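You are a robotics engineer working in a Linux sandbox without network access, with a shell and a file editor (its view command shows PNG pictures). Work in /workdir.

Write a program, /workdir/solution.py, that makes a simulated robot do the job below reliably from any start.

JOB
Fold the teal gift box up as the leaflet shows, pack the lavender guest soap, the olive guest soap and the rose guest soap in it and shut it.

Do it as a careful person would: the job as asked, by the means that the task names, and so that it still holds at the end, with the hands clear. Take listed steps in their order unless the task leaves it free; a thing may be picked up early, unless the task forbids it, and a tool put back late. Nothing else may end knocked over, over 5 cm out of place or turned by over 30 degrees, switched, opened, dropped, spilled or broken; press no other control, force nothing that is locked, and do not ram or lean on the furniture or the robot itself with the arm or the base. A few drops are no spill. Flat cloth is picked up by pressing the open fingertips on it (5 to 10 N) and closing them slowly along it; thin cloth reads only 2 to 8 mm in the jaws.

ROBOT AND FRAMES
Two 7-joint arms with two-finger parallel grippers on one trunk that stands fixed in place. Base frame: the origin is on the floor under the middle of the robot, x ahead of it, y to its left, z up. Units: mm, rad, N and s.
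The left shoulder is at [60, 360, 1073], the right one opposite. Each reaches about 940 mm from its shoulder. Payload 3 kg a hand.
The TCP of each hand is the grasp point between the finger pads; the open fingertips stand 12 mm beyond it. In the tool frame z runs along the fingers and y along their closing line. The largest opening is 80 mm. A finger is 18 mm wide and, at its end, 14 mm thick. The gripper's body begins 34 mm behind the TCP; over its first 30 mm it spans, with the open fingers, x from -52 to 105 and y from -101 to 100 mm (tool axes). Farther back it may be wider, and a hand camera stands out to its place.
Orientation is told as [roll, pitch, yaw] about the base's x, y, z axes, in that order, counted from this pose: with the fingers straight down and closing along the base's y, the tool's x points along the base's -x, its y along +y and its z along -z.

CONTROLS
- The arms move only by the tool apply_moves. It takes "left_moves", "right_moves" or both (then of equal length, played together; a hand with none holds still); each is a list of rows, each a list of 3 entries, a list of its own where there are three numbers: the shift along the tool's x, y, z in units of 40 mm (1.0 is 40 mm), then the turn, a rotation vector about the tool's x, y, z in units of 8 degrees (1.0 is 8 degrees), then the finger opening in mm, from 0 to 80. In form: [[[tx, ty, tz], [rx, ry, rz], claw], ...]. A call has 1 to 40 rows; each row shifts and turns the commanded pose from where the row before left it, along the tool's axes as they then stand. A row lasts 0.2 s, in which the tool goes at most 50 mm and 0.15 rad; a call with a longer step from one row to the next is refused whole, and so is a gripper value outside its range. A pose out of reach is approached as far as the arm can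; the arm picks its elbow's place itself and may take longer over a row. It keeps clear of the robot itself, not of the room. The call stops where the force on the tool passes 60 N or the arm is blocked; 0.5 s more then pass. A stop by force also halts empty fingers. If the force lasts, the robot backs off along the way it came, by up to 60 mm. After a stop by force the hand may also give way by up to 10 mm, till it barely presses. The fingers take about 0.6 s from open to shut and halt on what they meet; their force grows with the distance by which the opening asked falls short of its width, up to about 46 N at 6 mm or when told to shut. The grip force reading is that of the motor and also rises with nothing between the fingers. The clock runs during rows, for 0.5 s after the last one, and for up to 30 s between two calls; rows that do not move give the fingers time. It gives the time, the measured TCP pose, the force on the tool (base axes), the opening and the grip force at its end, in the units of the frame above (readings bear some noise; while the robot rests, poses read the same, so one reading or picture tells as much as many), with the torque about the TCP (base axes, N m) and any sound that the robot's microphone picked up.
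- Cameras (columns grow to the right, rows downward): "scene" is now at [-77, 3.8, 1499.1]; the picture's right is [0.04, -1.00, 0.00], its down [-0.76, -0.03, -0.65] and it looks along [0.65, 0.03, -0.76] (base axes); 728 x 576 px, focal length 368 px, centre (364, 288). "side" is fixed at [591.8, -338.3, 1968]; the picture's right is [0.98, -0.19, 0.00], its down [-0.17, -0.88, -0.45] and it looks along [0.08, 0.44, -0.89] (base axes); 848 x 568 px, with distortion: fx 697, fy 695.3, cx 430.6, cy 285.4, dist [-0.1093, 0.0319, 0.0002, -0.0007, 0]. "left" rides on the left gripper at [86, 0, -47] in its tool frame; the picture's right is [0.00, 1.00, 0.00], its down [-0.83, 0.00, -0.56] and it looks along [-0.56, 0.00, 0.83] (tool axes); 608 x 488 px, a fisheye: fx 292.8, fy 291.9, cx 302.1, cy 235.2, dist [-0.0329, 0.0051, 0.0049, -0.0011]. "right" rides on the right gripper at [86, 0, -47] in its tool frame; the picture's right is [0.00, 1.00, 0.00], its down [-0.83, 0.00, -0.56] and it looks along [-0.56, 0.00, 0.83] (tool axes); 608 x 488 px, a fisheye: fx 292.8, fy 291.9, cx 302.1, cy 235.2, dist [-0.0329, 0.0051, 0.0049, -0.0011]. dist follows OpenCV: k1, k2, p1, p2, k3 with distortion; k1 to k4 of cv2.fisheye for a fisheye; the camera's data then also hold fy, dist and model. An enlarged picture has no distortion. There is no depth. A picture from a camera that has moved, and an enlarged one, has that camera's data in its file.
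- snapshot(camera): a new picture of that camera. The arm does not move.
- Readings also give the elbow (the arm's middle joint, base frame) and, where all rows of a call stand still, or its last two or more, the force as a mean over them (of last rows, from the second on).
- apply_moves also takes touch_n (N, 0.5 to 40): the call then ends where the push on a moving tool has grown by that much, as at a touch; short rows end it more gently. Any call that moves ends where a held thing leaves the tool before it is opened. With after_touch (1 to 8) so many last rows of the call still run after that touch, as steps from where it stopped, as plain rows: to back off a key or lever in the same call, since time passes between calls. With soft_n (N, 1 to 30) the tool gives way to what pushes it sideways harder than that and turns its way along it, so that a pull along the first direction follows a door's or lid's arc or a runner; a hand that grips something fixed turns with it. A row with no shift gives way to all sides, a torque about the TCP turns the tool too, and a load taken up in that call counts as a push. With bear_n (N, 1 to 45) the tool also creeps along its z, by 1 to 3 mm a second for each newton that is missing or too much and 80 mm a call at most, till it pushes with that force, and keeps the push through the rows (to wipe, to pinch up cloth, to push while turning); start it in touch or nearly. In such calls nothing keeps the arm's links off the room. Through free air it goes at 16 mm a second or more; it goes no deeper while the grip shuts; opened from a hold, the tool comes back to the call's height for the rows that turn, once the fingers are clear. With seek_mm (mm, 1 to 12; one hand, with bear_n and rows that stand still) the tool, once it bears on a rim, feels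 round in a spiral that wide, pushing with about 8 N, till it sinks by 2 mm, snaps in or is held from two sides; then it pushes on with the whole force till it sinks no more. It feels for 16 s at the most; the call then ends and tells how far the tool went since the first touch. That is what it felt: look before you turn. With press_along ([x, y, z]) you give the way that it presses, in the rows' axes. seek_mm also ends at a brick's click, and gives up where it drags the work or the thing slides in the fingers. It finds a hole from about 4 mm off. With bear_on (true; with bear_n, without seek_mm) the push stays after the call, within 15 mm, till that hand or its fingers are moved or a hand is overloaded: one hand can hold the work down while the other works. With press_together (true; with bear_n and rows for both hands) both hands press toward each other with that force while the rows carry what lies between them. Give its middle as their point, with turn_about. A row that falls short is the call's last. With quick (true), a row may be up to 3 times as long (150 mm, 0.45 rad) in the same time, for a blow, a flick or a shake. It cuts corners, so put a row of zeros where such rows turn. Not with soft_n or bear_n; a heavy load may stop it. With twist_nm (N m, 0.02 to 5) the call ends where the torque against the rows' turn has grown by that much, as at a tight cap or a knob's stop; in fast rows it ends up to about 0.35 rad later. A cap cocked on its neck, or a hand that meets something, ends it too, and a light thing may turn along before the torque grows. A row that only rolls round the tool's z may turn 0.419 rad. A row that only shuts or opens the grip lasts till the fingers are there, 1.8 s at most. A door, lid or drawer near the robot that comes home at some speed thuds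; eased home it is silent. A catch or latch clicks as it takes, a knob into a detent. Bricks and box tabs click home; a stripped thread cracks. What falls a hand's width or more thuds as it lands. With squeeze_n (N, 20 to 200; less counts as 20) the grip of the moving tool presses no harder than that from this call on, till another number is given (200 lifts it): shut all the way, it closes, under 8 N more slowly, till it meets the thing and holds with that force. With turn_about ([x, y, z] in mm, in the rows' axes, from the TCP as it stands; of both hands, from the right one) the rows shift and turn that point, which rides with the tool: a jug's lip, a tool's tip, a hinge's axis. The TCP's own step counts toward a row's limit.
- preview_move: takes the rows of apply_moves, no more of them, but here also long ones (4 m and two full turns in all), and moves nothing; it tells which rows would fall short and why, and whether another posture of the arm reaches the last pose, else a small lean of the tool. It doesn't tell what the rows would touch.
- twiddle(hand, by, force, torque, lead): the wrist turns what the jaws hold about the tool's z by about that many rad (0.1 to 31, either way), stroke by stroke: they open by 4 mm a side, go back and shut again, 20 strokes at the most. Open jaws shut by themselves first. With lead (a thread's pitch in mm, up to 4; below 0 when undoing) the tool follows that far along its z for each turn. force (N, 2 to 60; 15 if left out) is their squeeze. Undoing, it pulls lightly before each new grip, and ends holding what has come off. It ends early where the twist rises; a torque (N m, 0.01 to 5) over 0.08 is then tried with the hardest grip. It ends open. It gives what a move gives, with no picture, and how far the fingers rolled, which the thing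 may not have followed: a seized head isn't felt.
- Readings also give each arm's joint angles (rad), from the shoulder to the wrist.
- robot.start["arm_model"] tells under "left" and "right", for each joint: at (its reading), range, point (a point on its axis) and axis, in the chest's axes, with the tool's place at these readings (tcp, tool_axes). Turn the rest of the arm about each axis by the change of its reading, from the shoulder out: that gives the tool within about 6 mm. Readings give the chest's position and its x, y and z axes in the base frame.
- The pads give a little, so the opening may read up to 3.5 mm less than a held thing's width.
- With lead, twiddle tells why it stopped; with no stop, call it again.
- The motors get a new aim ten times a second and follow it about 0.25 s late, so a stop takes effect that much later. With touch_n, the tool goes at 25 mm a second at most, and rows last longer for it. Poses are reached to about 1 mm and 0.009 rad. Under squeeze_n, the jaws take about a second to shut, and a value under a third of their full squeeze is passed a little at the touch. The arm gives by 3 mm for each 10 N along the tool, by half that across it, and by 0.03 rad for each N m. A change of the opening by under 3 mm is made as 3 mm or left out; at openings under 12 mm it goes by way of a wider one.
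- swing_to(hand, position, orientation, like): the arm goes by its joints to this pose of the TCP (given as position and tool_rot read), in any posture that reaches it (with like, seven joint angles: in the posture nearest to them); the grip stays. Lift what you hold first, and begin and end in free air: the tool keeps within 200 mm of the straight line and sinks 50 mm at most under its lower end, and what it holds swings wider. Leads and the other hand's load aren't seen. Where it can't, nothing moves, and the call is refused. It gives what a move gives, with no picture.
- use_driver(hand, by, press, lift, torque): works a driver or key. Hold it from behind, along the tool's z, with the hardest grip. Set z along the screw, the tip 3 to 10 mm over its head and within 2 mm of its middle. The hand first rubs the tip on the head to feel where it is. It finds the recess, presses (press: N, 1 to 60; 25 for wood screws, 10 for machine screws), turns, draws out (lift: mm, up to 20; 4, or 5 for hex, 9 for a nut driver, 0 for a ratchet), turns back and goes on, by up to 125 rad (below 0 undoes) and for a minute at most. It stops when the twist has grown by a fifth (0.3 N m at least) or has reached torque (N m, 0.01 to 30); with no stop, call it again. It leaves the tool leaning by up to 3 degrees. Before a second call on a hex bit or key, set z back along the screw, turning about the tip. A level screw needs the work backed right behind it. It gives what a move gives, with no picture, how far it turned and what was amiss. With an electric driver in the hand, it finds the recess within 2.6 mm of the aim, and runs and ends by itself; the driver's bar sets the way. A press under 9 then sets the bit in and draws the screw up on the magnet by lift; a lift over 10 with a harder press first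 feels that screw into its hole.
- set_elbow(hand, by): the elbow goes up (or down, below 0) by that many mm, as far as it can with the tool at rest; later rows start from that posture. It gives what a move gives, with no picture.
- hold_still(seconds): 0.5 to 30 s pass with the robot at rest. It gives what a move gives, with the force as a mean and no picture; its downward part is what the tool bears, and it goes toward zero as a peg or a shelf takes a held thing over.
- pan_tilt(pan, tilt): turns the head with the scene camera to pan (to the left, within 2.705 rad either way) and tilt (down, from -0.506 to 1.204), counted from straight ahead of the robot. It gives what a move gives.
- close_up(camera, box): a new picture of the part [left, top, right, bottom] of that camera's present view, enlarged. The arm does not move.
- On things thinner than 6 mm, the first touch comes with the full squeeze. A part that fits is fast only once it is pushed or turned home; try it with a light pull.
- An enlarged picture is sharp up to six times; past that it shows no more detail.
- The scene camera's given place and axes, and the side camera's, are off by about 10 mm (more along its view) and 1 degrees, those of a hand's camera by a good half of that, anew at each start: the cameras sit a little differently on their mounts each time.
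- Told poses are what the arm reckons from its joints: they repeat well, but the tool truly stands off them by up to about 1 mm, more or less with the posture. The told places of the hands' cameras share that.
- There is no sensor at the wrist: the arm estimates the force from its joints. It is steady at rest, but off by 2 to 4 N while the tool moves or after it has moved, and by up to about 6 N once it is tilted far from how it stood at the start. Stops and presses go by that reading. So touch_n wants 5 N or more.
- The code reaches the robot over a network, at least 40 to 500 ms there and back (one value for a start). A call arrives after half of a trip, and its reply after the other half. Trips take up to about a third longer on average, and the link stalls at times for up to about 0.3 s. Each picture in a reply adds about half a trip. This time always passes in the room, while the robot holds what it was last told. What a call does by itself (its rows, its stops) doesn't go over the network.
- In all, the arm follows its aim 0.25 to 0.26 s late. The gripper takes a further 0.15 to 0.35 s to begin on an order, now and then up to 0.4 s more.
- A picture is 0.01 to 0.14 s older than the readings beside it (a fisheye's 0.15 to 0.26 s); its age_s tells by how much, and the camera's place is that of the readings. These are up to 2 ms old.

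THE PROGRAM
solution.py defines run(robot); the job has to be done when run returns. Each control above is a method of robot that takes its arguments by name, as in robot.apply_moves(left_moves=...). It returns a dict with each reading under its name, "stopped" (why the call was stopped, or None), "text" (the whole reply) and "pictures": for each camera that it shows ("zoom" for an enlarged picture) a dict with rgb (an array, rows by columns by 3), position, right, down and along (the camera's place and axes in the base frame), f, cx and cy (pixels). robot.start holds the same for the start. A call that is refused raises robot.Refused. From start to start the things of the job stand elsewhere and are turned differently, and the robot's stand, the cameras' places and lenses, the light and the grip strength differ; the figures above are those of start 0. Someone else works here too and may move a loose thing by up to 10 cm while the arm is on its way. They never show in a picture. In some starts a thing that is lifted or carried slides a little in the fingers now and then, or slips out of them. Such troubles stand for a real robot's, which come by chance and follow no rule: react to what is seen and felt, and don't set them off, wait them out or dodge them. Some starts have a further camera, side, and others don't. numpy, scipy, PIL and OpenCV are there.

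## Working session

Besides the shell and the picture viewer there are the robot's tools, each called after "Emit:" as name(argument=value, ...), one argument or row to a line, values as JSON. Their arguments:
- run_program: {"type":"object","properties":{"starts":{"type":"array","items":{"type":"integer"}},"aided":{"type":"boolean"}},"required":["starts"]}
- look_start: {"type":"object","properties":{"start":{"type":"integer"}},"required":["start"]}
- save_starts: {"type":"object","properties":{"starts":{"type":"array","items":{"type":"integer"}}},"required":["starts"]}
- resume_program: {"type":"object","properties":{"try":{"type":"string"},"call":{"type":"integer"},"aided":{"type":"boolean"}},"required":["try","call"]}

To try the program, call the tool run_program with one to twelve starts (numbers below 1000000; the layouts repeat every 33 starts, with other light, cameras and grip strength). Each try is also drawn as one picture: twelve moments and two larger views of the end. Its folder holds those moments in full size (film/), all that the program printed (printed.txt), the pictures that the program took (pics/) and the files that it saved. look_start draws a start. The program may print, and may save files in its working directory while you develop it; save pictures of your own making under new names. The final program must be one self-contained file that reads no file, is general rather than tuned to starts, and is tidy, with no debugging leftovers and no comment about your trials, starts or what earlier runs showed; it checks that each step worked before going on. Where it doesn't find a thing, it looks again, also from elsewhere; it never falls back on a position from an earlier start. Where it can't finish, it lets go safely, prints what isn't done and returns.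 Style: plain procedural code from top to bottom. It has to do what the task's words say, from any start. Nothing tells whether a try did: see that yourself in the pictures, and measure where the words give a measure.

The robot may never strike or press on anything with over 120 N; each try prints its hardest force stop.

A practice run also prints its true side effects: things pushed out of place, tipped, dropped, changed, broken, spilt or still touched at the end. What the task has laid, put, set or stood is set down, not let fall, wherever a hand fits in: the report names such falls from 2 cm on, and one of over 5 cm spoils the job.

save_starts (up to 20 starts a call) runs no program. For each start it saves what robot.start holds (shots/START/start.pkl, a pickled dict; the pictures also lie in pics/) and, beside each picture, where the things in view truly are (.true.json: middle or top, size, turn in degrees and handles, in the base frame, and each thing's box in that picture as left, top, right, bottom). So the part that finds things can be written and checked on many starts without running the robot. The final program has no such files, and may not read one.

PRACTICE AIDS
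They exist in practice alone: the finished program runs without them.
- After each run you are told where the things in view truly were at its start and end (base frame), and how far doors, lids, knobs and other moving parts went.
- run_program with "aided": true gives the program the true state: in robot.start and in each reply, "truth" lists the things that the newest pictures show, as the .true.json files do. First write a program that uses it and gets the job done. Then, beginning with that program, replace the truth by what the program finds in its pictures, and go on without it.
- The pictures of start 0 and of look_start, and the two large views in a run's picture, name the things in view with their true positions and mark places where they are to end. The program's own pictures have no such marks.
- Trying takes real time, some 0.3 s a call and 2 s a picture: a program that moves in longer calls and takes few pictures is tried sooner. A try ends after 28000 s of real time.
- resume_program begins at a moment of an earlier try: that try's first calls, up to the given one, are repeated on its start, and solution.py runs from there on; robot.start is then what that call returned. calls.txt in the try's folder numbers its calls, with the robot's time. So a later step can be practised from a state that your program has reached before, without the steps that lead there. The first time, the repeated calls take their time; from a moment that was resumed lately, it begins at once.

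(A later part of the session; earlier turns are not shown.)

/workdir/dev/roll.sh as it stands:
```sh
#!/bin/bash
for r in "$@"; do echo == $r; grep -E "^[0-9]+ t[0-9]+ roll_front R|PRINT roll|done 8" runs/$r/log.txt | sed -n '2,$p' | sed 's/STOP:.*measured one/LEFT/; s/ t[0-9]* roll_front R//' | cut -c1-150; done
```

Emit:
run_program(
  starts=[1048,1033,1052,1049,1054,31],
  aided=true,
)

```text
start 1048: the program ran to its end; ended at 1466 s after 638 calls; force stops 0; side effects: none; picture: runs/107_start1048/film.png
truly, at the start (base frame, mm): teal gift box middle [676.0, 58.0, 736.0], turned 2.0 degrees; lavender guest soap middle [627.0, -171.0, 755.0], turned -170.0 degrees; teal gift box inside top [676.0, 60.0, 738.0], turned 2.0 degrees; olive guest soap middle [635.0, -243.0, 755.0], turned -173.0 degrees; rose guest soap middle [643.0, -314.0, 755.0], turned -176.0 degrees; teal gift box left back ear middle [553.0, 140.0, 736.0], turned to 0.0 degrees (shut 90.0, open 0.0); teal gift box left side middle [555.0, 55.0, 736.0], turned to 0.0 degrees (shut 90.0, open 0.0); hand towel middle [513.0, -522.0, 1168.0], its own corners [[394.0, -497.0, 1040.0], [624.0, -561.0, 1041.0], [628.0, -538.0, 1050.0], [400.0, -487.0, 1051.0]], 6% lying open; teal gift box left lid wing middle [562.0, 224.0, 736.0], turned to 0.0 degrees (shut 90.0, open 0.0); teal gift box left front ear middle [558.0, -32.0, 736.0], turned to -0.0 degrees (shut 90.0, open 0.0); teal gift box back wall middle [674.0, 144.0, 736.0], turned to -0.0 degrees (shut 90.0, open 0.0); soap drying board middle [635.0, -243.0, 740.0], turned -173.0 degrees; teal gift box lid middle [672.0, 224.0, 736.0], turned to -0.0 degrees (shut 90.0, open 0.0); teal gift box front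 wall middle [678.0, -28.0, 736.0], turned to -0.0 degrees (shut 90.0, open 0.0); teal gift box wall top middle [679.0, -55.0, 736.0], turned to -0.0 degrees (shut 90.0, open 0.0); teal gift box lid flap middle [670.0, 300.0, 736.0], turned to 0.0 degrees (shut 90.0, open 0.0)
truly, at the end (base frame, mm): teal gift box middle [578.0, 57.0, 736.0], turned -15.0 degrees; lavender guest soap middle [617.0, 54.0, 748.0], turned 75.0 degrees; teal gift box inside top [578.0, 58.0, 738.0], turned -15.0 degrees; olive guest soap middle [575.0, 66.0, 748.0], turned 74.0 degrees; rose guest soap middle [534.0, 76.0, 748.0], turned 74.0 degrees; hand towel middle [513.0, -522.0, 1168.0], its own corners [[394.0, -497.0, 1040.0], [624.0, -561.0, 1041.0], [628.0, -538.0, 1050.0], [400.0, -487.0, 1051.0]], 6% lying open
truly, parts that move: teal gift box left back ear turns from 90 (shut) to 0 (open) degrees: 0 at the start, -0.6 to 148.6 on the way, 89.4 at the end; teal gift box left side turns from 90 (shut) to 0 (open) degrees: 0 at the start, 0 to 134.5 on the way, 89.8 at the end; teal gift box left lid wing turns from 90 (shut) to 0 (open) degrees: 0 at the start, 0 to 161.3 on the way, 94.1 at the end; teal gift box left front ear turns from 90 (shut) to 0 (open) degrees: -0 at the start, -0.6 to 130 on the way, 89.6 at the end; teal gift box back wall turns from 90 (shut) to 0 (open) degrees: -0 at the start, -0.5 to 90.5 on the way, 87.6 at the end; teal gift box lid turns from 90 (shut) to 0 (open) degrees: -0 at the start, -0.3 to 95.6 on the way, 95.6 at the end; teal gift box front wall turns from 90 (shut) to 0 (open) degrees: -0 at the start, -0 to 90.5 on the way, 89.4 at the end; teal gift box wall top turns from 90 (shut) to 0 (open) degrees: -0 at the start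, -0 to 98.3 on the way, 90.7 at the end
pack_soap: the fingers did not get the rose soap
The box is folded, packed and shut.

start 1033: the program ran to its end; ended at 1154 s after 583 calls; force stops 1, the hardest at 60 N; side effects: none; picture: runs/107_start1033/film.png
truly, at the start (base frame, mm): teal gift box middle [583.0, 199.0, 743.0], turned -33.0 degrees; lavender guest soap middle [587.0, -118.0, 762.0], turned 143.0 degrees; teal gift box inside top [584.0, 200.0, 744.0], turned -33.0 degrees; olive guest soap middle [540.0, -173.0, 762.0], turned 140.0 degrees; rose guest soap middle [494.0, -228.0, 762.0], turned 137.0 degrees; soap drying board middle [540.0, -173.0, 746.0], turned 140.0 degrees; teal gift box back wall middle [630.0, 270.0, 743.0], turned to -0.0 degrees (shut 90.0, open 0.0); teal gift box right front ear middle [635.0, 59.0, 743.0], turned to -0.0 degrees (shut 90.0, open 0.0); teal gift box right back ear middle [731.0, 203.0, 743.0], turned to 0.0 degrees (shut 90.0, open 0.0); teal gift box right side middle [684.0, 132.0, 743.0], turned to 0.0 degrees (shut 90.0, open 0.0); teal gift box inner wall middle [506.0, 82.0, 743.0], turned to -0.0 degrees (shut 90.0, open 0.0); teal gift box lid middle [675.0, 337.0, 743.0], turned to -0.0 degrees (shut 90.0, open 0.0); hand towel middle [605.0, -461.0, 1174.0], its own corners [[485.0, -479.0, 1046.0], [723.0, -458.0, 1048.0], [718.0, -435.0, 1056.0], [487.0, -468.0, 1057.0]], 6% lying open; teal gift box front wall middle [536.0, 127.0, 743.0], turned to -0.0 degrees (shut 90.0, open 0.0); teal gift box right lid wing middle [768.0, 279.0, 743.0], turned to 0.0 degrees (shut 90.0, open 0.0); teal gift box wall top middle [521.0, 104.0, 743.0], turned to -0.0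 degrees (shut 90.0, open 0.0)
truly, at the end (base frame, mm): teal gift box middle [509.0, 139.0, 743.0], turned 10.0 degrees; lavender guest soap middle [547.0, 153.0, 755.0], turned 99.0 degrees; teal gift box inside top [509.0, 141.0, 744.0], turned 10.0 degrees; olive guest soap middle [504.0, 146.0, 755.0], turned 99.0 degrees; rose guest soap middle [461.0, 139.0, 755.0], turned 99.0 degrees; hand towel middle [605.0, -461.0, 1174.0], its own corners [[485.0, -479.0, 1046.0], [723.0, -458.0, 1048.0], [718.0, -435.0, 1056.0], [487.0, -468.0, 1057.0]], 6% lying open; teal gift box left back ear middle [430.0, 185.0, 767.0], turned to 89.6 degrees (shut 90.0, open 0.0); soap drying board middle [540.0, -173.0, 746.0], turned 140.0 degrees; teal gift box back wall middle [498.0, 200.0, 767.0], turned to 89.7 degrees (shut 90.0, open 0.0); small yellow t-shirt middle [655.0, 628.0, 771.0], its own corners (two of the hem, then the upper outer ends) [[603.0, 605.0, 743.0], [608.0, 669.0, 742.0], [625.0, 720.0, 742.0], [701.0, 616.0, 742.0]], the middle of its top edge [637.0, 677.0, 774.0], 21% lying open
truly, parts that move: teal gift box back wall turns from 90 (shut) to 0 (open) degrees: -0 at the start, -0.5 to 90.5 on the way, 89.7 at the end; teal gift box right front ear turns from 90 (shut) to 0 (open) degrees: -0 at the start, -0 to 129.9 on the way, 89.6 at the end; teal gift box right back ear turns from 90 (shut) to 0 (open) degrees: 0 at the start, 0 to 150.1 on the way, 89.6 at the end; teal gift box right side turns from 90 (shut) to 0 (open) degrees: 0 at the start, 0 to 132.3 on the way, 89.5 at the end; teal gift box inner wall turns from 90 (shut) to 0 (open) degrees: -0 at the start, -0.2 to 111.5 on the way, 87.3 at the end; teal gift box lid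 turns from 90 (shut) to 0 (open) degrees: -0 at the start, -0.4 to 93 on the way, 93 at the end; teal gift box front wall turns from 90 (shut) to 0 (open) degrees: -0 at the start, -0 to 96.2 on the way, 89.4 at the end; teal gift box right lid wing turns from 90 (shut) to 0 (open) degrees: 0 at the start, 0 to 160.5 on the way, 93.1 at the end
The box is folded, packed and shut.

start 1052: the program ran to its end; ended at 1456 s after 615 calls; force stops 0; side effects: none; picture: runs/107_start1052/film.png
truly, at the start (base frame, mm): teal gift box middle [603.0, 430.0, 734.0], turned 48.0 degrees; lavender guest soap middle [666.0, 162.0, 753.0], turned -152.0 degrees; teal gift box inside top [602.0, 431.0, 735.0], turned 48.0 degrees; olive guest soap middle [696.0, 96.0, 753.0], turned -155.0 degrees; rose guest soap middle [726.0, 31.0, 753.0], turned -158.0 degrees; teal gift box left back ear middle [459.0, 398.0, 734.0], turned to 0.0 degrees (shut 90.0, open 0.0); teal gift box left side middle [522.0, 341.0, 734.0], turned to 0.0 degrees (shut 90.0, open 0.0); teal gift box left lid wing middle [404.0, 462.0, 734.0], turned to 0.0 degrees (shut 90.0, open 0.0); hand towel middle [689.0, -209.0, 1165.0], its own corners [[573.0, -243.0, 1037.0], [806.0, -190.0, 1039.0], [798.0, -168.0, 1047.0], [573.0, -232.0, 1048.0]], 6% lying open; teal gift box back wall middle [539.0, 488.0, 734.0], turned to -0.0 degrees (shut 90.0, open 0.0); teal gift box lid middle [480.0, 542.0, 734.0], turned to -0.0 degrees (shut 90.0, open 0.0); teal gift box left front ear middle [587.0, 282.0, 734.0], turned to -0.0 degrees (shut 90.0, open 0.0); teal gift box front wall middle [666.0, 373.0, 734.0], turned to -0.0 degrees (shut 90.0, open 0.0); teal gift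 box lid flap middle [423.0, 593.0, 734.0], turned to 0.0 degrees (shut 90.0, open 0.0); soap drying board middle [696.0, 96.0, 737.0], turned -155.0 degrees; teal gift box wall top middle [687.0, 354.0, 734.0], turned to -0.0 degrees (shut 90.0, open 0.0)
truly, at the end (base frame, mm): teal gift box middle [462.0, 246.0, 734.0], turned 14.0 degrees; lavender guest soap middle [499.0, 263.0, 746.0], turned -76.0 degrees; teal gift box inside top [462.0, 248.0, 735.0], turned 14.0 degrees; olive guest soap middle [457.0, 252.0, 746.0], turned -76.0 degrees; rose guest soap middle [416.0, 242.0, 746.0], turned -77.0 degrees; hand towel middle [689.0, -209.0, 1165.0], its own corners [[573.0, -243.0, 1037.0], [806.0, -190.0, 1039.0], [798.0, -168.0, 1047.0], [573.0, -232.0, 1048.0]], 6% lying open; teal gift box left back ear middle [380.0, 286.0, 758.0], turned to 89.4 degrees (shut 90.0, open 0.0); teal gift box back wall middle [447.0, 307.0, 758.0], turned to 87.6 degrees (shut 90.0, open 0.0); teal gift box lid middle [460.0, 253.0, 779.0], turned to 95.4 degrees (shut 90.0, open 0.0); teal gift box right back ear middle [515.0, 320.0, 758.0], turned to 89.4 degrees (shut 90.0, open 0.0); teal gift box left lid wing middle [372.0, 229.0, 761.0], turned to 92.6 degrees (shut 90.0, open 0.0); teal gift box left side middle [368.0, 223.0, 758.0], turned to 89.7 degrees (shut 90.0, open 0.0); teal gift box right lid wing middle [549.0, 274.0, 761.0], turned to 92.2 degrees (shut 90.0, open 0.0); teal gift box right side middle [556.0, 270.0, 758.0], turned to 89.7 degrees (shut 90.0, open 0.0); teal gift box wall top middle [476.0, 190.0, 782.0], turned to 91.5 degrees (shut 90.0, open 0.0); teal gift box lid flap middle [474.0, 198.0, 756.0], turned to 84.2 degrees (shut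 90.0, open 0.0)
truly, parts that move: teal gift box left back ear turns from 90 (shut) to 0 (open) degrees: 0 at the start, 0 to 148.4 on the way, 89.4 at the end; teal gift box left side turns from 90 (shut) to 0 (open) degrees: 0 at the start, 0 to 134 on the way, 89.7 at the end; teal gift box left lid wing turns from 90 (shut) to 0 (open) degrees: 0 at the start, 0 to 161.2 on the way, 92.6 at the end; teal gift box back wall turns from 90 (shut) to 0 (open) degrees: -0 at the start, -1.2 to 90.5 on the way, 87.6 at the end; teal gift box lid turns from 90 (shut) to 0 (open) degrees: -0 at the start, -0.5 to 95.4 on the way, 95.4 at the end; teal gift box left front ear turns from 90 (shut) to 0 (open) degrees: -0 at the start, -0 to 129.4 on the way, 89.6 at the end; teal gift box front wall turns from 90 (shut) to 0 (open) degrees: -0 at the start, -0 to 92.2 on the way, 89.4 at the end; teal gift box lid flap turns from 90 (shut) to 0 (open) degrees: 0 at the start, 0 to 116.5 on the way, 84.2 at the end
The box is folded, packed and shut.

start 1049: the program ran to its end; ended at 1083 s after 530 calls; force stops 0; side effects: none; picture: runs/107_start1049/film.png
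truly, at the start (base frame, mm): teal gift box middle [621.0, 178.0, 736.0], turned -81.0 degrees; lavender guest soap middle [809.0, -26.0, 755.0], turned 136.0 degrees; teal gift box inside top [623.0, 178.0, 737.0], turned -81.0 degrees; olive guest soap middle [756.0, -75.0, 755.0], turned 133.0 degrees; rose guest soap middle [703.0, -124.0, 755.0], turned 130.0 degrees; soap drying board middle [756.0, -75.0, 739.0], turned 133.0 degrees; teal gift box right front ear middle [555.0, 44.0, 736.0], turned to -0.0 degrees (shut 90.0, open 0.0); hand towel middle [675.0, -394.0, 1167.0], its own corners [[555.0, -411.0, 1039.0], [793.0, -392.0, 1041.0], [789.0, -369.0, 1049.0], [557.0, -400.0, 1050.0]], 6% lying open; teal gift box left side middle [601.0, 297.0, 736.0], turned to 0.0 degrees (shut 90.0, open 0.0); teal gift box right side middle [641.0, 59.0, 736.0], turned to 0.0 degrees (shut 90.0, open 0.0); teal gift box left back ear middle [685.0, 311.0, 736.0], turned to 0.0 degrees (shut 90.0, open 0.0); teal gift box left front ear middle [515.0, 282.0, 736.0], turned to -0.0 degrees (shut 90.0, open 0.0); teal gift box back wall middle [706.0, 192.0, 736.0], turned to -0.0 degrees (shut 90.0, open 0.0); teal gift box front wall middle [536.0, 164.0, 736.0], turned to -0.0 degrees (shut 90.0, open 0.0); teal gift box wall top middle [509.0, 159.0, 736.0], turned to -0.0 degrees (shut 90.0, open 0.0); teal gift box left lid wing middle [770.0, 314.0, 736.0], turned to 0.0 degrees (shut 90.0, open 0.0)
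truly, at the end (base frame, mm): teal gift box middle [570.0, 85.0, 736.0], turned 4.0 degrees; lavender guest soap middle [611.0, 96.0, 748.0], turned 94.0 degrees; teal gift box inside top [570.0, 87.0, 737.0], turned 4.0 degrees; olive guest soap middle [566.0, 93.0, 748.0], turned 93.0 degrees; rose guest soap middle [525.0, 90.0, 748.0], turned 94.0 degrees; hand towel middle [675.0, -394.0, 1167.0], its own corners [[555.0, -411.0, 1039.0], [793.0, -392.0, 1041.0], [789.0, -369.0, 1049.0], [557.0, -400.0, 1050.0]], 6% lying open
truly, parts that move: teal gift box right front ear turns from 90 (shut) to 0 (open) degrees: -0 at the start, -0.2 to 129.1 on the way, 89.6 at the end; teal gift box left side turns from 90 (shut) to 0 (open) degrees: 0 at the start, 0 to 134.1 on the way, 89.8 at the end; teal gift box right side turns from 90 (shut) to 0 (open) degrees: 0 at the start, 0 to 134.2 on the way, 89.8 at the end; teal gift box left back ear turns from 90 (shut) to 0 (open) degrees: 0 at the start, 0 to 151.7 on the way, 89.4 at the end; teal gift box left front ear turns from 90 (shut) to 0 (open) degrees: -0 at the start, -0 to 128.4 on the way, 89.6 at the end; teal gift box back wall turns from 90 (shut) to 0 (open) degrees: -0 at the start, -0.6 to 90.5 on the way, 87.6 at the end; teal gift box front wall turns from 90 (shut) to 0 (open) degrees: -0 at the start, -0 to 90.5 on the way, 89.4 at the end; teal gift box wall top turns from 90 (shut) to 0 (open) degrees: -0 at the start, -0.1 to 97.9 on the way, 92.8 at the end
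roll_front: the inner wall does not go down over the ears
The box is folded, packed and shut.

start 1054: the program ran to its end; ended at 1132 s after 486 calls; force stops 0; side effects: none; picture: runs/107_start1054/film.png
truly, at the start (base frame, mm): teal gift box middle [480.0, 136.0, 746.0], turned -99.0 degrees; lavender guest soap middle [604.0, -171.0, 765.0], turned 110.0 degrees; teal gift box inside top [482.0, 136.0, 747.0], turned -99.0 degrees; olive guest soap middle [535.0, -192.0, 765.0], turned 107.0 degrees; rose guest soap middle [466.0, -213.0, 765.0], turned 104.0 degrees; soap drying board middle [535.0, -192.0, 749.0], turned 107.0 degrees; teal gift box left lid wing middle [664.0, 218.0, 746.0], turned to 0.0 degrees (shut 90.0, open 0.0); teal gift box left back ear middle [583.0, 242.0, 746.0], turned to 0.0 degrees (shut 90.0, open 0.0); hand towel middle [527.0, -481.0, 1177.0], its own corners [[406.0, -482.0, 1049.0], [644.0, -493.0, 1051.0], [642.0, -470.0, 1059.0], [409.0, -471.0, 1060.0]], 6% lying open; teal gift box lid middle [644.0, 110.0, 746.0], turned to -0.0 degrees (shut 90.0, open 0.0); teal gift box lid flap middle [719.0, 99.0, 746.0], turned to 0.0 degrees (shut 90.0, open 0.0); teal gift box back wall middle [565.0, 123.0, 746.0], turned to -0.0 degrees (shut 90.0, open 0.0); teal gift box left side middle [499.0, 255.0, 746.0], turned to 0.0 degrees (shut 90.0, open 0.0); teal gift box right lid wing middle [630.0, 2.0, 746.0], turned to 0.0 degrees (shut 90.0, open 0.0); teal gift box right back ear middle [546.0, 4.0, 746.0], turned to 0.0 degrees (shut 90.0, open 0.0); teal gift box left front ear middle [412.0, 269.0, 746.0], turned to -0.0 degrees (shut 90.0, open 0.0)
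truly, at the end (base frame, mm): teal gift box middle [553.0, 93.0, 746.0], turned 5.0 degrees; lavender guest soap middle [594.0, 104.0, 758.0], turned 93.0 degrees; teal gift box inside top [553.0, 95.0, 747.0], turned 5.0 degrees; olive guest soap middle [552.0, 103.0, 758.0], turned 94.0 degrees; rose guest soap middle [511.0, 100.0, 758.0], turned 93.0 degrees; hand towel middle [527.0, -481.0, 1177.0], its own corners [[406.0, -482.0, 1049.0], [644.0, -493.0, 1051.0], [642.0, -470.0, 1059.0], [409.0, -471.0, 1060.0]], 6% lying open; soap drying board middle [535.0, -192.0, 749.0], turned 107.0 degrees
truly, parts that move: teal gift box left lid wing turns from 90 (shut) to 0 (open) degrees: 0 at the start, 0 to 160.3 on the way, 93.7 at the end; teal gift box left back ear turns from 90 (shut) to 0 (open) degrees: 0 at the start, -0.6 to 150.3 on the way, 89.4 at the end; teal gift box lid turns from 90 (shut) to 0 (open) degrees: -0 at the start, -0.4 to 95.2 on the way, 95.2 at the end; teal gift box lid flap turns from 90 (shut) to 0 (open) degrees: 0 at the start, 0 to 114.5 on the way, 84.4 at the end; teal gift box back wall turns from 90 (shut) to 0 (open) degrees: -0 at the start, -0.6 to 90.6 on the way, 87.6 at the end; teal gift box left side turns from 90 (shut) to 0 (open) degrees: 0 at the start, 0 to 134.5 on the way, 89.7 at the end; teal gift box right lid wing turns from 90 (shut) to 0 (open) degrees: 0 at the start, 0 to 160.5 on the way, 93.8 at the end; teal gift box right back ear turns from 90 (shut) to 0 (open) degrees: 0 at the start, 0 to 150.3 on the way, 89.4 at the end
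The box is folded, packed and shut.

start 31: the program ran to its end; ended at 1006 s after 503 calls; force stops 0; side effects: none; picture: runs/107_start31/film.png
truly, at the start (base frame, mm): teal gift box middle [480.0, 136.0, 746.0], turned -99.0 degrees; lavender guest soap middle [604.0, -171.0, 765.0], turned 110.0 degrees; teal gift box inside top [482.0, 136.0, 747.0], turned -99.0 degrees; olive guest soap middle [535.0, -192.0, 765.0], turned 107.0 degrees; rose guest soap middle [466.0, -213.0, 765.0], turned 104.0 degrees; hand towel middle [527.0, -481.0, 1177.0], its own corners [[406.0, -482.0, 1049.0], [644.0, -493.0, 1051.0], [643.0, -470.0, 1059.0], [409.0, -471.0, 1060.0]], 6% lying open; teal gift box left lid wing middle [664.0, 218.0, 746.0], turned to 0.0 degrees (shut 90.0, open 0.0); teal gift box lid middle [644.0, 110.0, 746.0], turned to -0.0 degrees (shut 90.0, open 0.0); teal gift box lid flap middle [719.0, 99.0, 746.0], turned to 0.0 degrees (shut 90.0, open 0.0); teal gift box left back ear middle [583.0, 242.0, 746.0], turned to 0.0 degrees (shut 90.0, open 0.0); teal gift box back wall middle [565.0, 123.0, 746.0], turned to -0.0 degrees (shut 90.0, open 0.0); soap drying board middle [535.0, -192.0, 749.0], turned 107.0 degrees; teal gift box right lid wing middle [630.0, 2.0, 746.0], turned to 0.0 degrees (shut 90.0, open 0.0); teal gift box left side middle [499.0, 256.0, 746.0], turned to 0.0 degrees (shut 90.0, open 0.0); teal gift box right back ear middle [546.0, 4.0, 746.0], turned to 0.0 degrees (shut 90.0, open 0.0); teal gift box right side middle [461.0, 17.0, 746.0], turned to 0.0 degrees (shut 90.0, open 0.0)
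truly, at the end (base frame, mm): teal gift box middle [551.0, 88.0, 746.0], turned 5.0 degrees; lavender guest soap middle [588.0, 100.0, 758.0], turned 94.0 degrees; teal gift box inside top [550.0, 90.0, 747.0], turned 5.0 degrees; olive guest soap middle [545.0, 94.0, 758.0], turned 94.0 degrees; rose guest soap middle [504.0, 94.0, 758.0], turned 94.0 degrees; hand towel middle [527.0, -481.0, 1177.0], its own corners [[406.0, -482.0, 1049.0], [644.0, -493.0, 1051.0], [643.0, -470.0, 1059.0], [409.0, -471.0, 1060.0]], 6% lying open; soap drying board middle [535.0, -192.0, 749.0], turned 107.0 degrees
truly, parts that move: teal gift box left lid wing turns from 90 (shut) to 0 (open) degrees: 0 at the start, 0 to 160.5 on the way, 93.7 at the end; teal gift box lid turns from 90 (shut) to 0 (open) degrees: -0 at the start, -0.5 to 93.2 on the way, 93.2 at the end; teal gift box lid flap turns from 90 (shut) to 0 (open) degrees: 0 at the start, 0 to 113.1 on the way, 86.9 at the end; teal gift box left back ear turns from 90 (shut) to 0 (open) degrees: 0 at the start, 0 to 149.5 on the way, 89.6 at the end; teal gift box back wall turns from 90 (shut) to 0 (open) degrees: -0 at the start, -0.6 to 90.5 on the way, 89.9 at the end; teal gift box right lid wing turns from 90 (shut) to 0 (open) degrees: 0 at the start, 0 to 160.1 on the way, 93.5 at the end; teal gift box left side turns from 90 (shut) to 0 (open) degrees: 0 at the start, 0 to 133.6 on the way, 89.5 at the end; teal gift box right back ear turns from 90 (shut) to 0 (open) degrees: 0 at the start, 0 to 151 on the way, 89.6 at the end
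The box is folded, packed and shut.
```

```bash
cd /workdir && dev/roll.sh 107_start1049 | sed -n '1,14p;21,40p'; for r in 1033 1052 1054 31 1048; do dev/roll.sh 107_start$r | awk '/g2[3-7]/{print;exit}{print}' | sed 2d; done; grep -B3 -A2 "passed its limit" runs/107_start1033/log.txt | cut -c1-200
```

```text
== 107_start1049
193 [  65.2 -155.5   49.3] F [-1 -4  3] g44.0 WT=63 IW=14
194 [ 65.8 -49.5  52.3] F [ 0 -6  7] g36.8 LS=75 RFE=108 FW=80 WT=72 IW=9
195 [ 65.6 -54.3  44.4] F [ 2 -1 10] g36.0 LS=87 RS=87 RFE=99 FW=71 WT=91 IW=11
196 [ 65.8 -48.2  45.2] F [ 0 -2  4] g35.5 touch LS=90 RS=90 RFE=89 FW=80 WT=92 IW=12
197 [ 65.7 -50.2  50.2] F [ 0 -5  8] g36.2 LS=84 RS=84 RFE=91 WT=77 IW=10
198 [ 65.8 -55.3  41.8] F [0 1 8] g36.2 LS=90 RS=90 RFE=88 FW=71 WT=94 IW=13
199 [ 65.6 -49.2  44.9] F [ 0 -2  4] g35.5 touch FW=80 WT=91 IW=15
200 [ 65.8 -50.6  50.3] F [ 0 -4  7] g36.2 LS=84 RS=84 RFE=91 WT=76 IW=12
201 [ 65.8 -55.2  41.5] F [-1  0  6] g36.2 LS=90 RS=90 RFE=88 FW=71 WT=92 IW=16
202 [ 65.8 -49.6  44.3] F [2 0 4] g35.8 touch FW=78 WT=89 IW=19
203 [ 65.5 -50.1  49.1] F [ 0 -5  5] g36.2 LS=85 RS=84 RFE=91 WT=75 IW=16
204 [ 65.6 -55.   41.1] F [0 0 8] g36.0 LS=90 RS=90 RFE=89 FW=72 WT=89 IW=21
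205 [ 64.5 -48.1  45.8] F [0 0 3] g35.8 touch FW=81 WT=87 IW=22
212 [ 66.  -50.7  50.2] F [ 0 -5  8] g36.0 LS=83 RS=83 FW=79 WT=65 IW=26
## PRINT roll_front: the inner wall does not go down over the ears
234 [  66.4 -210.     5.3] F [ 0 -1  1] g43.8
235 [  65.4 -154.8   47.6] F [-2 -1  0] g43.8
236 [ 65.8 -49.4  50.6] F [ 0 -3  2] g35.8 RFE=111 FW=88 WT=58 IW=22
237 [ 65.9 -54.8  41.6] F [ 0 -1  6] g36.2 LS=88 RS=88 RFE=95 FW=79 WT=77 IW=29
238 [ 66.7 -44.1  30.7] F [ 0 -2  4] g35.8 LS=90 RS=90 RFE=90 FW=90 WT=95 IW=34
239 [ 66.2 -47.1  20.3] F [-1  0  4] g27.2 LEFT WT=97 IW=52
240 [ 66.  -48.9  18.1] F [0 1 7] g27.0 WT=98 IW=56
243 [ 66.  -49.3  13.8] F [-1  0  4] g27.5 WT=98 IW=59 box=(565,170,736,-80,0)
244 [ 66.2 -58.6  14.5] F [0 0 0] g9.2 RS=88 WT=74 IW=107 box=(563,170,742,-80,5)
245 [ 65.8 -57.9  15.3] F [ 0 -1  0] g9.2 LS=88 box=(563,170,737,-80,0)
251 [ 66.4 -57.6  13.1] F [1 0 2] g9.5 HEARD click, click WT=86 IW=95
## done 8 roll_front 261 t541
== 107_start1033
286 [ 65.9 -48.2  50.5] F [-1 -4  3] g35.5 LS=75 RS=75 RFE=122 FW=96 WT=56 IW=8
287 [ 65.9 -51.9  45.4] F [ 0  3 15] g36.7 LS=83 RS=83 RFE=117 FW=90 WT=73 IW=11
288 [ 64.9 -51.6  48.8] F [-1 -3  5] g35.5 touch LS=87 RS=87 RFE=97 WT=75
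289 [ 65.8 -50.1  47.8] F [-1 -6  2] g35.3 RFE=95 WT=67 IW=12
290 [ 65.7 -54.5  41.5] F [-2  3 11] g36.3 RFE=89 FW=85 WT=81 IW=18
291 [ 66.5 -44.9  30.1] F [-2 -1  5] g35.5 LS=90 RS=90 RFE=93 FW=91 WT=94 IW=35
292 [ 66.3 -48.8  17.3] F [-2 -2  2] g27.0 LEFT RFE=90 WT=98 IW=54
== 107_start1052
318 [ 65.9 -48.5  50.4] F [-2 -3  2] g36.2 LS=77 RS=76 RFE=117 FW=92 WT=63 IW=6
319 [ 65.8 -51.8  45. ] F [-1  2 11] g37.2 LS=84 RS=84 RFE=112 FW=86 WT=78 IW=9
320 [ 65.7 -48.4  46.7] F [-2 -1  3] g36.0 touch LS=89 RS=88 RFE=96 FW=91 WT=84 IW=8
321 [ 66.3 -48.4  49.2] F [-2 -2  3] g36.4 LS=86 RS=86 RFE=94 WT=70 IW=6
322 [ 66.  -52.9  42.4] F [-1  4  6] g37.1 LS=88 RS=88 RFE=89 FW=83 WT=86 IW=10
323 [ 65.1 -43.9  33.4] F [-1 -3  6] g36.0 LS=90 RS=90 FW=90 WT=98 IW=26
324 [ 64.8 -47.7  22.8] F [-1 -2 -1] g26.4 LEFT IW=50
== 107_start1054
194 [ 65.5 -47.5  50.4] F [-1 -3  4] g35.6 LS=77 RS=77 RFE=114 FW=88 WT=68 IW=10
195 [ 65.5 -55.2  40.4] F [-1 -1  7] g36.0 LS=90 RS=90 RFE=89 FW=76 WT=94 IW=12
196 [ 66.2 -44.   28.8] F [-1 -1  4] g35.8 FW=87 WT=84 IW=51
197 [ 65.9 -48.5  16.8] F [0 3 3] g26.2 FW=90 WT=97 IW=59
== 107_start31
205 [ 66.4 -48.4  49.9] F [ 0 -4  5] g36.5 LS=76 RS=76 RFE=121 FW=96 IW=9
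206 [ 66.5 -52.8  45.4] F [ 1  2 14] g38.0 LS=82 RS=82 RFE=115 FW=89 WT=70 IW=12
207 [ 64.8 -51.3  48.8] F [-1 -3  6] g36.2 touch LS=86 RS=86 RFE=98 FW=91 WT=73 IW=13
208 [ 66.7 -49.4  48.3] F [-2 -6  5] g36.0 RFE=96 WT=66 IW=12
209 [ 66.7 -54.2  41.1] F [-1  1 12] g37.7 RFE=90 FW=85 WT=81 IW=17
210 [ 67.7 -45.2  29.6] F [-2 -3  9] g36.0 LS=90 RS=90 FW=91 WT=99 IW=30
211 [ 67.3 -48.7  27.8] F [-3  0  1] g26.7 touch WT=98 IW=46
== 107_start1048
319 [ 65.8 -49.4  51.6] F [ -1 -10   3] g36.3 RS=76 RFE=112 FW=85 WT=70 IW=7
320 [ 65.9 -55.1  46.2] F [ 0  0 13] g36.6 LS=83 RS=83 RFE=104 FW=76 WT=84 IW=9
321 [ 65.3 -50.6  45.3] F [ 0 -4  6] g35.9 touch LS=89 RS=89 RFE=89 FW=84 WT=93 IW=8
322 [ 65.9 -49.6  50.5] F [ 0 -6  6] g36.3 LS=85 RS=85 RFE=93 WT=74 IW=6
323 [ 65.9 -55.3  40.7] F [ 0 -1 10] g36.3 LS=90 RS=90 RFE=89 FW=76 WT=96 IW=9
324 [ 66.1 -48.9  40. ] F [ 0 -3  3] g36.3 touch FW=86 WT=92 IW=16
325 [ 66.  -50.4  48.3] F [ 1 -8  4] g36.6 LS=85 RS=85 RFE=93 FW=84 WT=73 IW=13
326 [ 66.  -56.4  41.4] F [1 1 7] g36.3 LS=89 RS=89 RFE=88 FW=75 WT=89 IW=16
327 [ 64.9 -46.6  31.9] F [ 0 -6  7] g35.5 RFE=90 FW=90 WT=98 IW=30
328 [ 66.  -47.7  22.3] F [-1 -3  0] g27.4 LEFT IW=49
104 t188 place_blank/push_blank/come_down/travel L [-186.9 -103.5  224.9] F [ 0  0 -1] g0.0
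105 t190 _blank/push_blank/come_down/travel/swing swing left [-2.3  0.8  1.8  2.8 -1.   0.9 -1.1]
106 t192 place_blank/push_blank/come_down/travel L [-165.3  -80.     8.1] F [0 2 3] g0.0
107 t194 place_blank/push_blank/come_down L [-165.9  -79.9    0.9] F [ 1  2 -1] g0.0 STOP:nd): the force on the tool passed its limit at 60 N (the readings are from after the stop); the commanded pose
108 t195 place_blank/push_blank/come_down L [-165.   -80.3    1.6] F [-1 -1  0] g0.0
109 t198 place_blank/push_blank L [-126.9  -81.2    2.1] F [ 2  1 -1] g0.0 touch box=(474,255,743,-85,0)
```

```bash
cd /workdir && ls && cat src/p5_walls.py
```

```text
b.sh
dev
f.sh
final_091.py
final_099.py
l.sh
log.txt
pics
r.sh
rf.sh
runs
shots
solution.py
src
src_bak_045
src_bak_052
src_bak_055
src_bak_059
src_bak_060
src_bak_061
src_bak_062
src_bak_064
src_bak_072
src_bak_074
src_bak_078
src_bak_080
src_bak_090
src_bak_099
src_bak_103
start0
tools_truth.py
x.sh
# ---------------------------------------------------------------- folding the walls

EDGE_GIVE = 2  # how far the card's edge yields to the fingertips


def sag(point):
    """How far the card may hang down at a point of the box's frame, by how far that lies beyond the table."""
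    overhang = -mapped(S.inside, carried(ground_frame(), point)[:2])
    return np.interp(overhang, [20, 80], [0, 6])


def leading_corner(axes, out, opening=0):
    """The edge of the fingertips that leads when they move against the direction out."""
    across = -np.round(axes.T @ out)[:2] * [FINGER_HALF_WIDTH, FINGER_THICKNESS + opening / 2]
    return (*across, TIP[2])


def come_down(hand, point, axes, gap, corner=TIP, least_sag=0):
    """Lowers the shut fingers beside the card to just clear of the table, and tells whether they felt it."""
    travel(hand, spot(point + 8 * UP, axes, 0, corner))
    # The joints' friction can feel like a touch, so one that comes early has to be felt again, more firmly.
    for force in (5, 8):
        on_table = not move(hand, spot(point - 5 * UP, axes, 0, corner), step=1, touch_n=force)
        if where(hand, corner)[2] < TOUCH_GAP + 1:
            break
    if not on_table:
        gap -= max(least_sag, sag(point))
    elif where(hand, corner)[2] > 5:
        raise Stuck("the fingers came down on something")
    else:
        S.height_error[hand] += where(hand, corner)[2] - TOUCH_GAP
        S.aim[hand] = tool(hand)
    move(hand, spot(point + (TOUCH_GAP + gap) * UP, axes, 0, corner))
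    return on_table


def push_blank(hand, contact, inward, heading, distance, lean):
    """Pushes the flat blank along the table by its edge."""
    facing = 180 + 55 * SIDES[hand] - S.box["yaw"]
    axes = attitude(facing + wrap(inward - facing, 180), lean * toward(inward)[:2])
    edge, corner = np.append(contact, 0), leading_corner(axes, -toward(inward))
    gap, path = 1.3, []
    S.failed_pushes.append(contact)
    on_table = come_down(hand, edge - 14 * toward(inward), axes, gap, corner)
    S.failed_pushes.clear()
    for part in np.linspace(0, 1, 9):
        x, y, turn = push_result(contact, heading, part * distance)
        pushed = frame((x, y, 0), turn * UP)
        height = TOUCH_GAP + gap - (0 if on_table else sag(carried(pushed, edge)))
        path.append(spot(edge + height * UP, axes, 0, corner, ground_frame() @ pushed))
    move(hand, *path, step=5, touch_n=10)
    x, y, turn = push_result(contact, heading, max(0, (where(hand, corner) - edge) @ toward(heading)))
    S.box["x"], S.box["y"] = laid(box_place(), [(x, y)])[0]
    S.box["yaw"] += turn
    move(hand, shifted(hand, 3 * UP - 8 * toward(inward)))


def place_blank():
    """Pushes the blank to where both hands can work on it, and corrects the cameras' places there."""
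    goal = best_place(FOR_WALLS, slid=False)
    good = min(25, merit(goal, FOR_WALLS) - 6)
    for _ in range(16):
        push = plan_push(goal) if merit(box_place(), FOR_WALLS) < good else None
        if push is None:
            break
        push_blank(*push)
        look()
    if merit(box_place(), FOR_WALLS) < good - 25:
        raise Stuck("the flat box is not where both hands reach it")
    middle = carried(ground_frame(), BALANCE)
    if (fit_box(view_from_above("left", middle), place_unknowns(S.box), 10) < 0.5 or not align_scene_camera()
            or fit_box(view_from_above("right", middle), mount_unknowns("right"), 30) < 0.5):
        raise Stuck("the views of the flat box do not agree")


def side_of(hand):
    """The sign of the box's x on this hand's side."""
    return SIDES[hand] if sin(S.box["yaw"]) < 0 else -SIDES[hand]


def other(hand):
    return HANDS[1 - HANDS.index(hand)]


def outward(hand, lean, turn=0):
    """The attitude in which the two hands fit side by side: the camera and the wrist to the outside."""
    return attitude(90 - 90 * side_of(hand) + turn, (side_of(hand) * lean, 0))


def press_on(hand, point, axes, opening, force, corner=TIP):
    travel(hand, spot(point + 12 * UP, axes, opening, corner))
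    touch_down(hand, 20)
    if where(hand, corner)[2] > point[2] + 9:
        raise Stuck(f"the {hand} hand came down on something")
    bear(hand, force, bear_on=True)


def hold_down(hand, x, y, lean, opening, force=25):
    """Presses the card to the table, x from the middle on the hand's own side."""
    press_on(hand, (side_of(hand) * x, y, CARD), outward(hand, lean), opening, force)


def lift_edge(hand, crease, out, width, heading, angle):
    """Presses the fingertips against a flat panel's edge and takes it up, so that it stays off the table.

    Gives how much farther out than expected the edge was felt.
    """
    def resistance():
        return S.read[hand + "_ft_force"] @ ground_frame()[:3, :3] @ out

    axes = attitude(heading, -3 * out[:2])
    corner = leading_corner(axes, out)
    for gap, least_sag in ((0.8, 0), (0.6, 4), (0.4, 6)):
        come_down(hand, crease + (width + 6) * out, axes, gap, corner, least_sag)
        reading_error = np.clip(resistance(), 0, 4)
        bear(hand, float(12 + 2 * S.retries + reading_error), -out)
        farther = (where(hand, corner) - crease) @ out - width + EDGE_GIVE
        caught = resistance() > 6 + reading_error and farther > -7
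        if caught:
            # The arc widens a little, so that the pressure eases and the card does not buckle.
            arc = [(width + a / 40) * (sin(a) * UP + cos(a) * out) - width * out for a in range(3, angle + 1, 3)]
            move(hand, *[shifted(hand, shift) for shift in arc], step=4)
        move(hand, spot(crease + (width + 16) * out + 30 * UP, axes, 0, corner), step=12)
        S.aim[hand] = tool(hand)
        if caught:
            return farther
    raise Stuck("the fingers did not catch the card's edge")


def behind_panel(width, angle):
    """How far out from the crease and how high the fingertips stand to push a panel over to this angle."""
    radius = np.interp(angle, [70, 90, 110], [width, width - 8, width - 12])
    out = radius * cos(angle) + CARD / 2 * sin(angle) - np.interp(angle, [0, 70, 130, 170], [3, 0, 0, 6])
    return out, max(2.5, radius * sin(angle) + CARD / 2 * (1 - cos(angle)) - np.interp(angle, [70, 90], [8, 0]))


def fold_panel(hand, name, crease, out, width, headings, lean, angle, seconds):
    """Lifts a flat panel, pushes it well past where it is to stay, and holds it while the crease sets."""
    def at(along, height, part):
        axes = attitude(headings[1], (side_of(hand) * lean * min(1, part), 0))
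        return spot(crease + along * out + height * UP, axes, 0, leading_corner(axes, out))

    out, lies_flat = toward(out), S.box[name] < 15
    expect({name: KEPT_BEND * angle})
    if lies_flat:
        S.edge_error[name] = lift_edge(hand, crease, out, width, headings[0], 45)
    else:
        travel(hand, at(width + 16, 30, 0))
    crease = crease + min(2, S.edge_error.get(name, 0)) * out
    go(hand, at(width + 16, 30, 0), at(width + 8, 2.5, 0))
    move(hand, *[at(*behind_panel(width, a), a / 90) for a in range(10, angle + 1, 5)], step=5, touch_n=16)
    if (where(hand) - crease) @ out > behind_panel(width, angle - 15)[0] + 22:
        raise Stuck(f"the {name} was not pushed far enough")
    wait(seconds)
    rise(hand, 100)
    look()
    if S.box[name] < KEPT_BEND * angle - 20:
        raise Stuck(f"the {name} did not stay folded")


def fold_side(hand):
    hold_down(other(hand), 50, 0, 12, 50, 22)
    out = 90 - 90 * side_of(hand)
    fold_panel(hand, f"{hand} side", (side_of(hand) * 96.5, 0, 0), out, 48, (270, out), 12, 135, 6)


def fold_ear(hand, end, angle):
    """Straddles the side with open fingers and draws the ear at its front (-1) or back (1) end in."""
    side = side_of(hand)

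    def at(a, opening, shift=(0, 0, 0)):
        axes = outward(hand, np.interp(a, [110, 140], [12, 5]), -side * end * np.interp(a, [10, 60], [28, 8]))
        radius = np.interp(a, [90, 91, 120, 170], [46, 28.6, 28.6, 60])
        off = np.interp(a, [130, 160], [1.5, 4.5])
        point = ([100, 58.2, 0] + radius * toward(a + 90) + off * toward(a)) * [side, end, 0]
        point -= axes @ [FINGER_HALF_WIDTH * (1 if a > 90 else -1), opening / 2 * np.sign(axes[1, 1] * end), 0]
        point[2] = np.interp(a, [30, 60, 120, 150], [14, 17, 17, 11])
        return spot(point + shift, axes, opening)

    expect({f"{hand} {'back' if end > 0 else 'front'} ear": KEPT_BEND * angle})
    travel(hand, at(-10, 80, (side * 12, 0, 48)), 100)
    go(hand, at(-10, 80), step=8, touch_n=10)
    move(hand, *[at(a, 80) for a in range(0, 61, 10)], step=5, touch_n=12)
    grip(hand, 40)
    move(hand, *[at(a, 40) for a in range(90, angle + 1, 10)], step=5, touch_n=18)
    if length(tool(hand)[:3, 3] - at(angle, 40)[0][:3, 3]) > 14:
        raise Stuck("the ear was not drawn in far enough")
    if end > 0:
        wait(5)
    move(hand, *[at(a, 40) for a in range(angle, 109, -10)], step=5)
    move(hand, at(80, 80), at(60, 80), step=5)
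    rise(hand, 100)


def fold_ears(hand):
    hold_down(other(hand), 22 if S.box[f"{other(hand)} back ear"] > 45 else 45, 0, 12, 40, 20)
    expect({f"{hand} side": 73})
    fold_ear(hand, 1, 150)
    fold_ear(hand, -1, 130)
    look()


def roll_front():
    """Folds the front wall up and the inner wall over it, and presses the tabs home."""
    hold_down("left", 8, 98, 10, 80)
    crease, out, width = np.array([53, -109.6, 0]), toward(270), 55
    lies_flat = S.box["front wall"] + S.box["wall top"] < 20
    expect({"front wall": 90, "wall top": 90, "inner wall": 90})

    def leading(y, z, lean=0):
        axes = attitude(0, (10, -lean))
        return spot((66, y, z), axes, 44, leading_corner(axes, out, 44))

    def backing(z, lean, opening, slack=0):
        """The outer finger holds the front wall upright while the inner one turns the inner wall down."""
        return spot((66, FRONT - 5 - slack, z), attitude(0, (10, -lean)), opening, (0, max(opening, 10) / 2, TIP[2]))

    arc = [behind_panel(width, a) for a in range(15, 81, 5)]
    sweep = [leading(-61.6 - 72 * cos(a), 73 * sin(a), min(42, a - 35)) for a in range(48, 109, 12)]
    if lies_flat:
        lift_edge("right", crease, out, width, 0, 60)
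    else:
        travel("right", leading(-205, 30))
    go("right", leading(-205, 30), leading(-200, 6), leading(-175, 5), step=8)
    move("right", *[leading(crease[1] - along, height) for along, height in arc], step=5, touch_n=15)
    # The inner finger carries the walls up till the outer one is behind the front wall.
    for _ in range(3):
        move("right", *sweep, backing(39, 35, 36), step=5, touch_n=20)
        if where("right")[1] > -55:
            break
        move("right", *sweep[:-2][::-1], step=10)
    else:
        raise Stuck("the front wall does not come up")
    # Pressed level with the front wall drawn back, the inner wall rights the sides by their ears.
    # An ear that it has drawn in blocks it, and springs back when the wall is eased.
    for force in (22, 25, 28, 31, 34, 34):
        move("right", backing(29, 35, 36, 8), step=3, touch_n=force)
        if move("right", backing(30, 0, 36), step=3, touch_n=force):
            break
        move("right", backing(41, 38, 36, 4), backing(39, 35, 36), step=3, touch_n=30)
    else:
        raise Stuck("the inner wall does not go down over the ears")
    # The robot may stop by itself where the inner wall's edge slides off the finger's pad.
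    for _ in range(4):
        if move("right", backing(16, 0, 27), step=3, touch_n=25):
            break
    rise("left", 100)
    for _ in range(3):
        if move("right", backing(12, -6, 27), backing(15, -6, 27), step=3, touch_n=25):
            break
    else:
        raise Stuck("the inner wall does not go down to the floor")
    # The tabs drag on the floor. Rocking the hand as it squeezes lifts the inner wall and lets them slide.
    for _ in range(6):
        move("right", *[backing(16, lean, 0) for lean in (-6, -6, -6, -6, -3, 0, 3, 6, 6)])
        if S.read["right_gripper_width"] < 10.5:
            break
    if not 5 < S.read["right_gripper_width"] < 16:
        raise Stuck("the fingers did not get the front wall")
    move("right", backing(15, 0, 0))
    press_on("left", (-42, FRONT, RIM + 3), outward("left", 12), 0, 30)
    # With a light squeeze the fingers slide down the front wall and draw the inner wall along.
    grip("right", 0, squeeze_n=20)
    for z in (12, 9, 6, 5, 5, 5, 5):
        if S.clicks < 2:
            move("right", *[backing(z, lean, 0) for lean in (0, -3, -6, -3, 0)])
    grip("right", 30, squeeze_n=200)
    rise("right", 100)
    look()
    if S.clicks < 2 or S.box["front wall"] < 80:
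        raise Stuck("the tabs did not click home")
    S.box.update({name: 90 for name in PANELS if name.endswith(("side", "ear", "top", "inner wall", "front wall"))})
```

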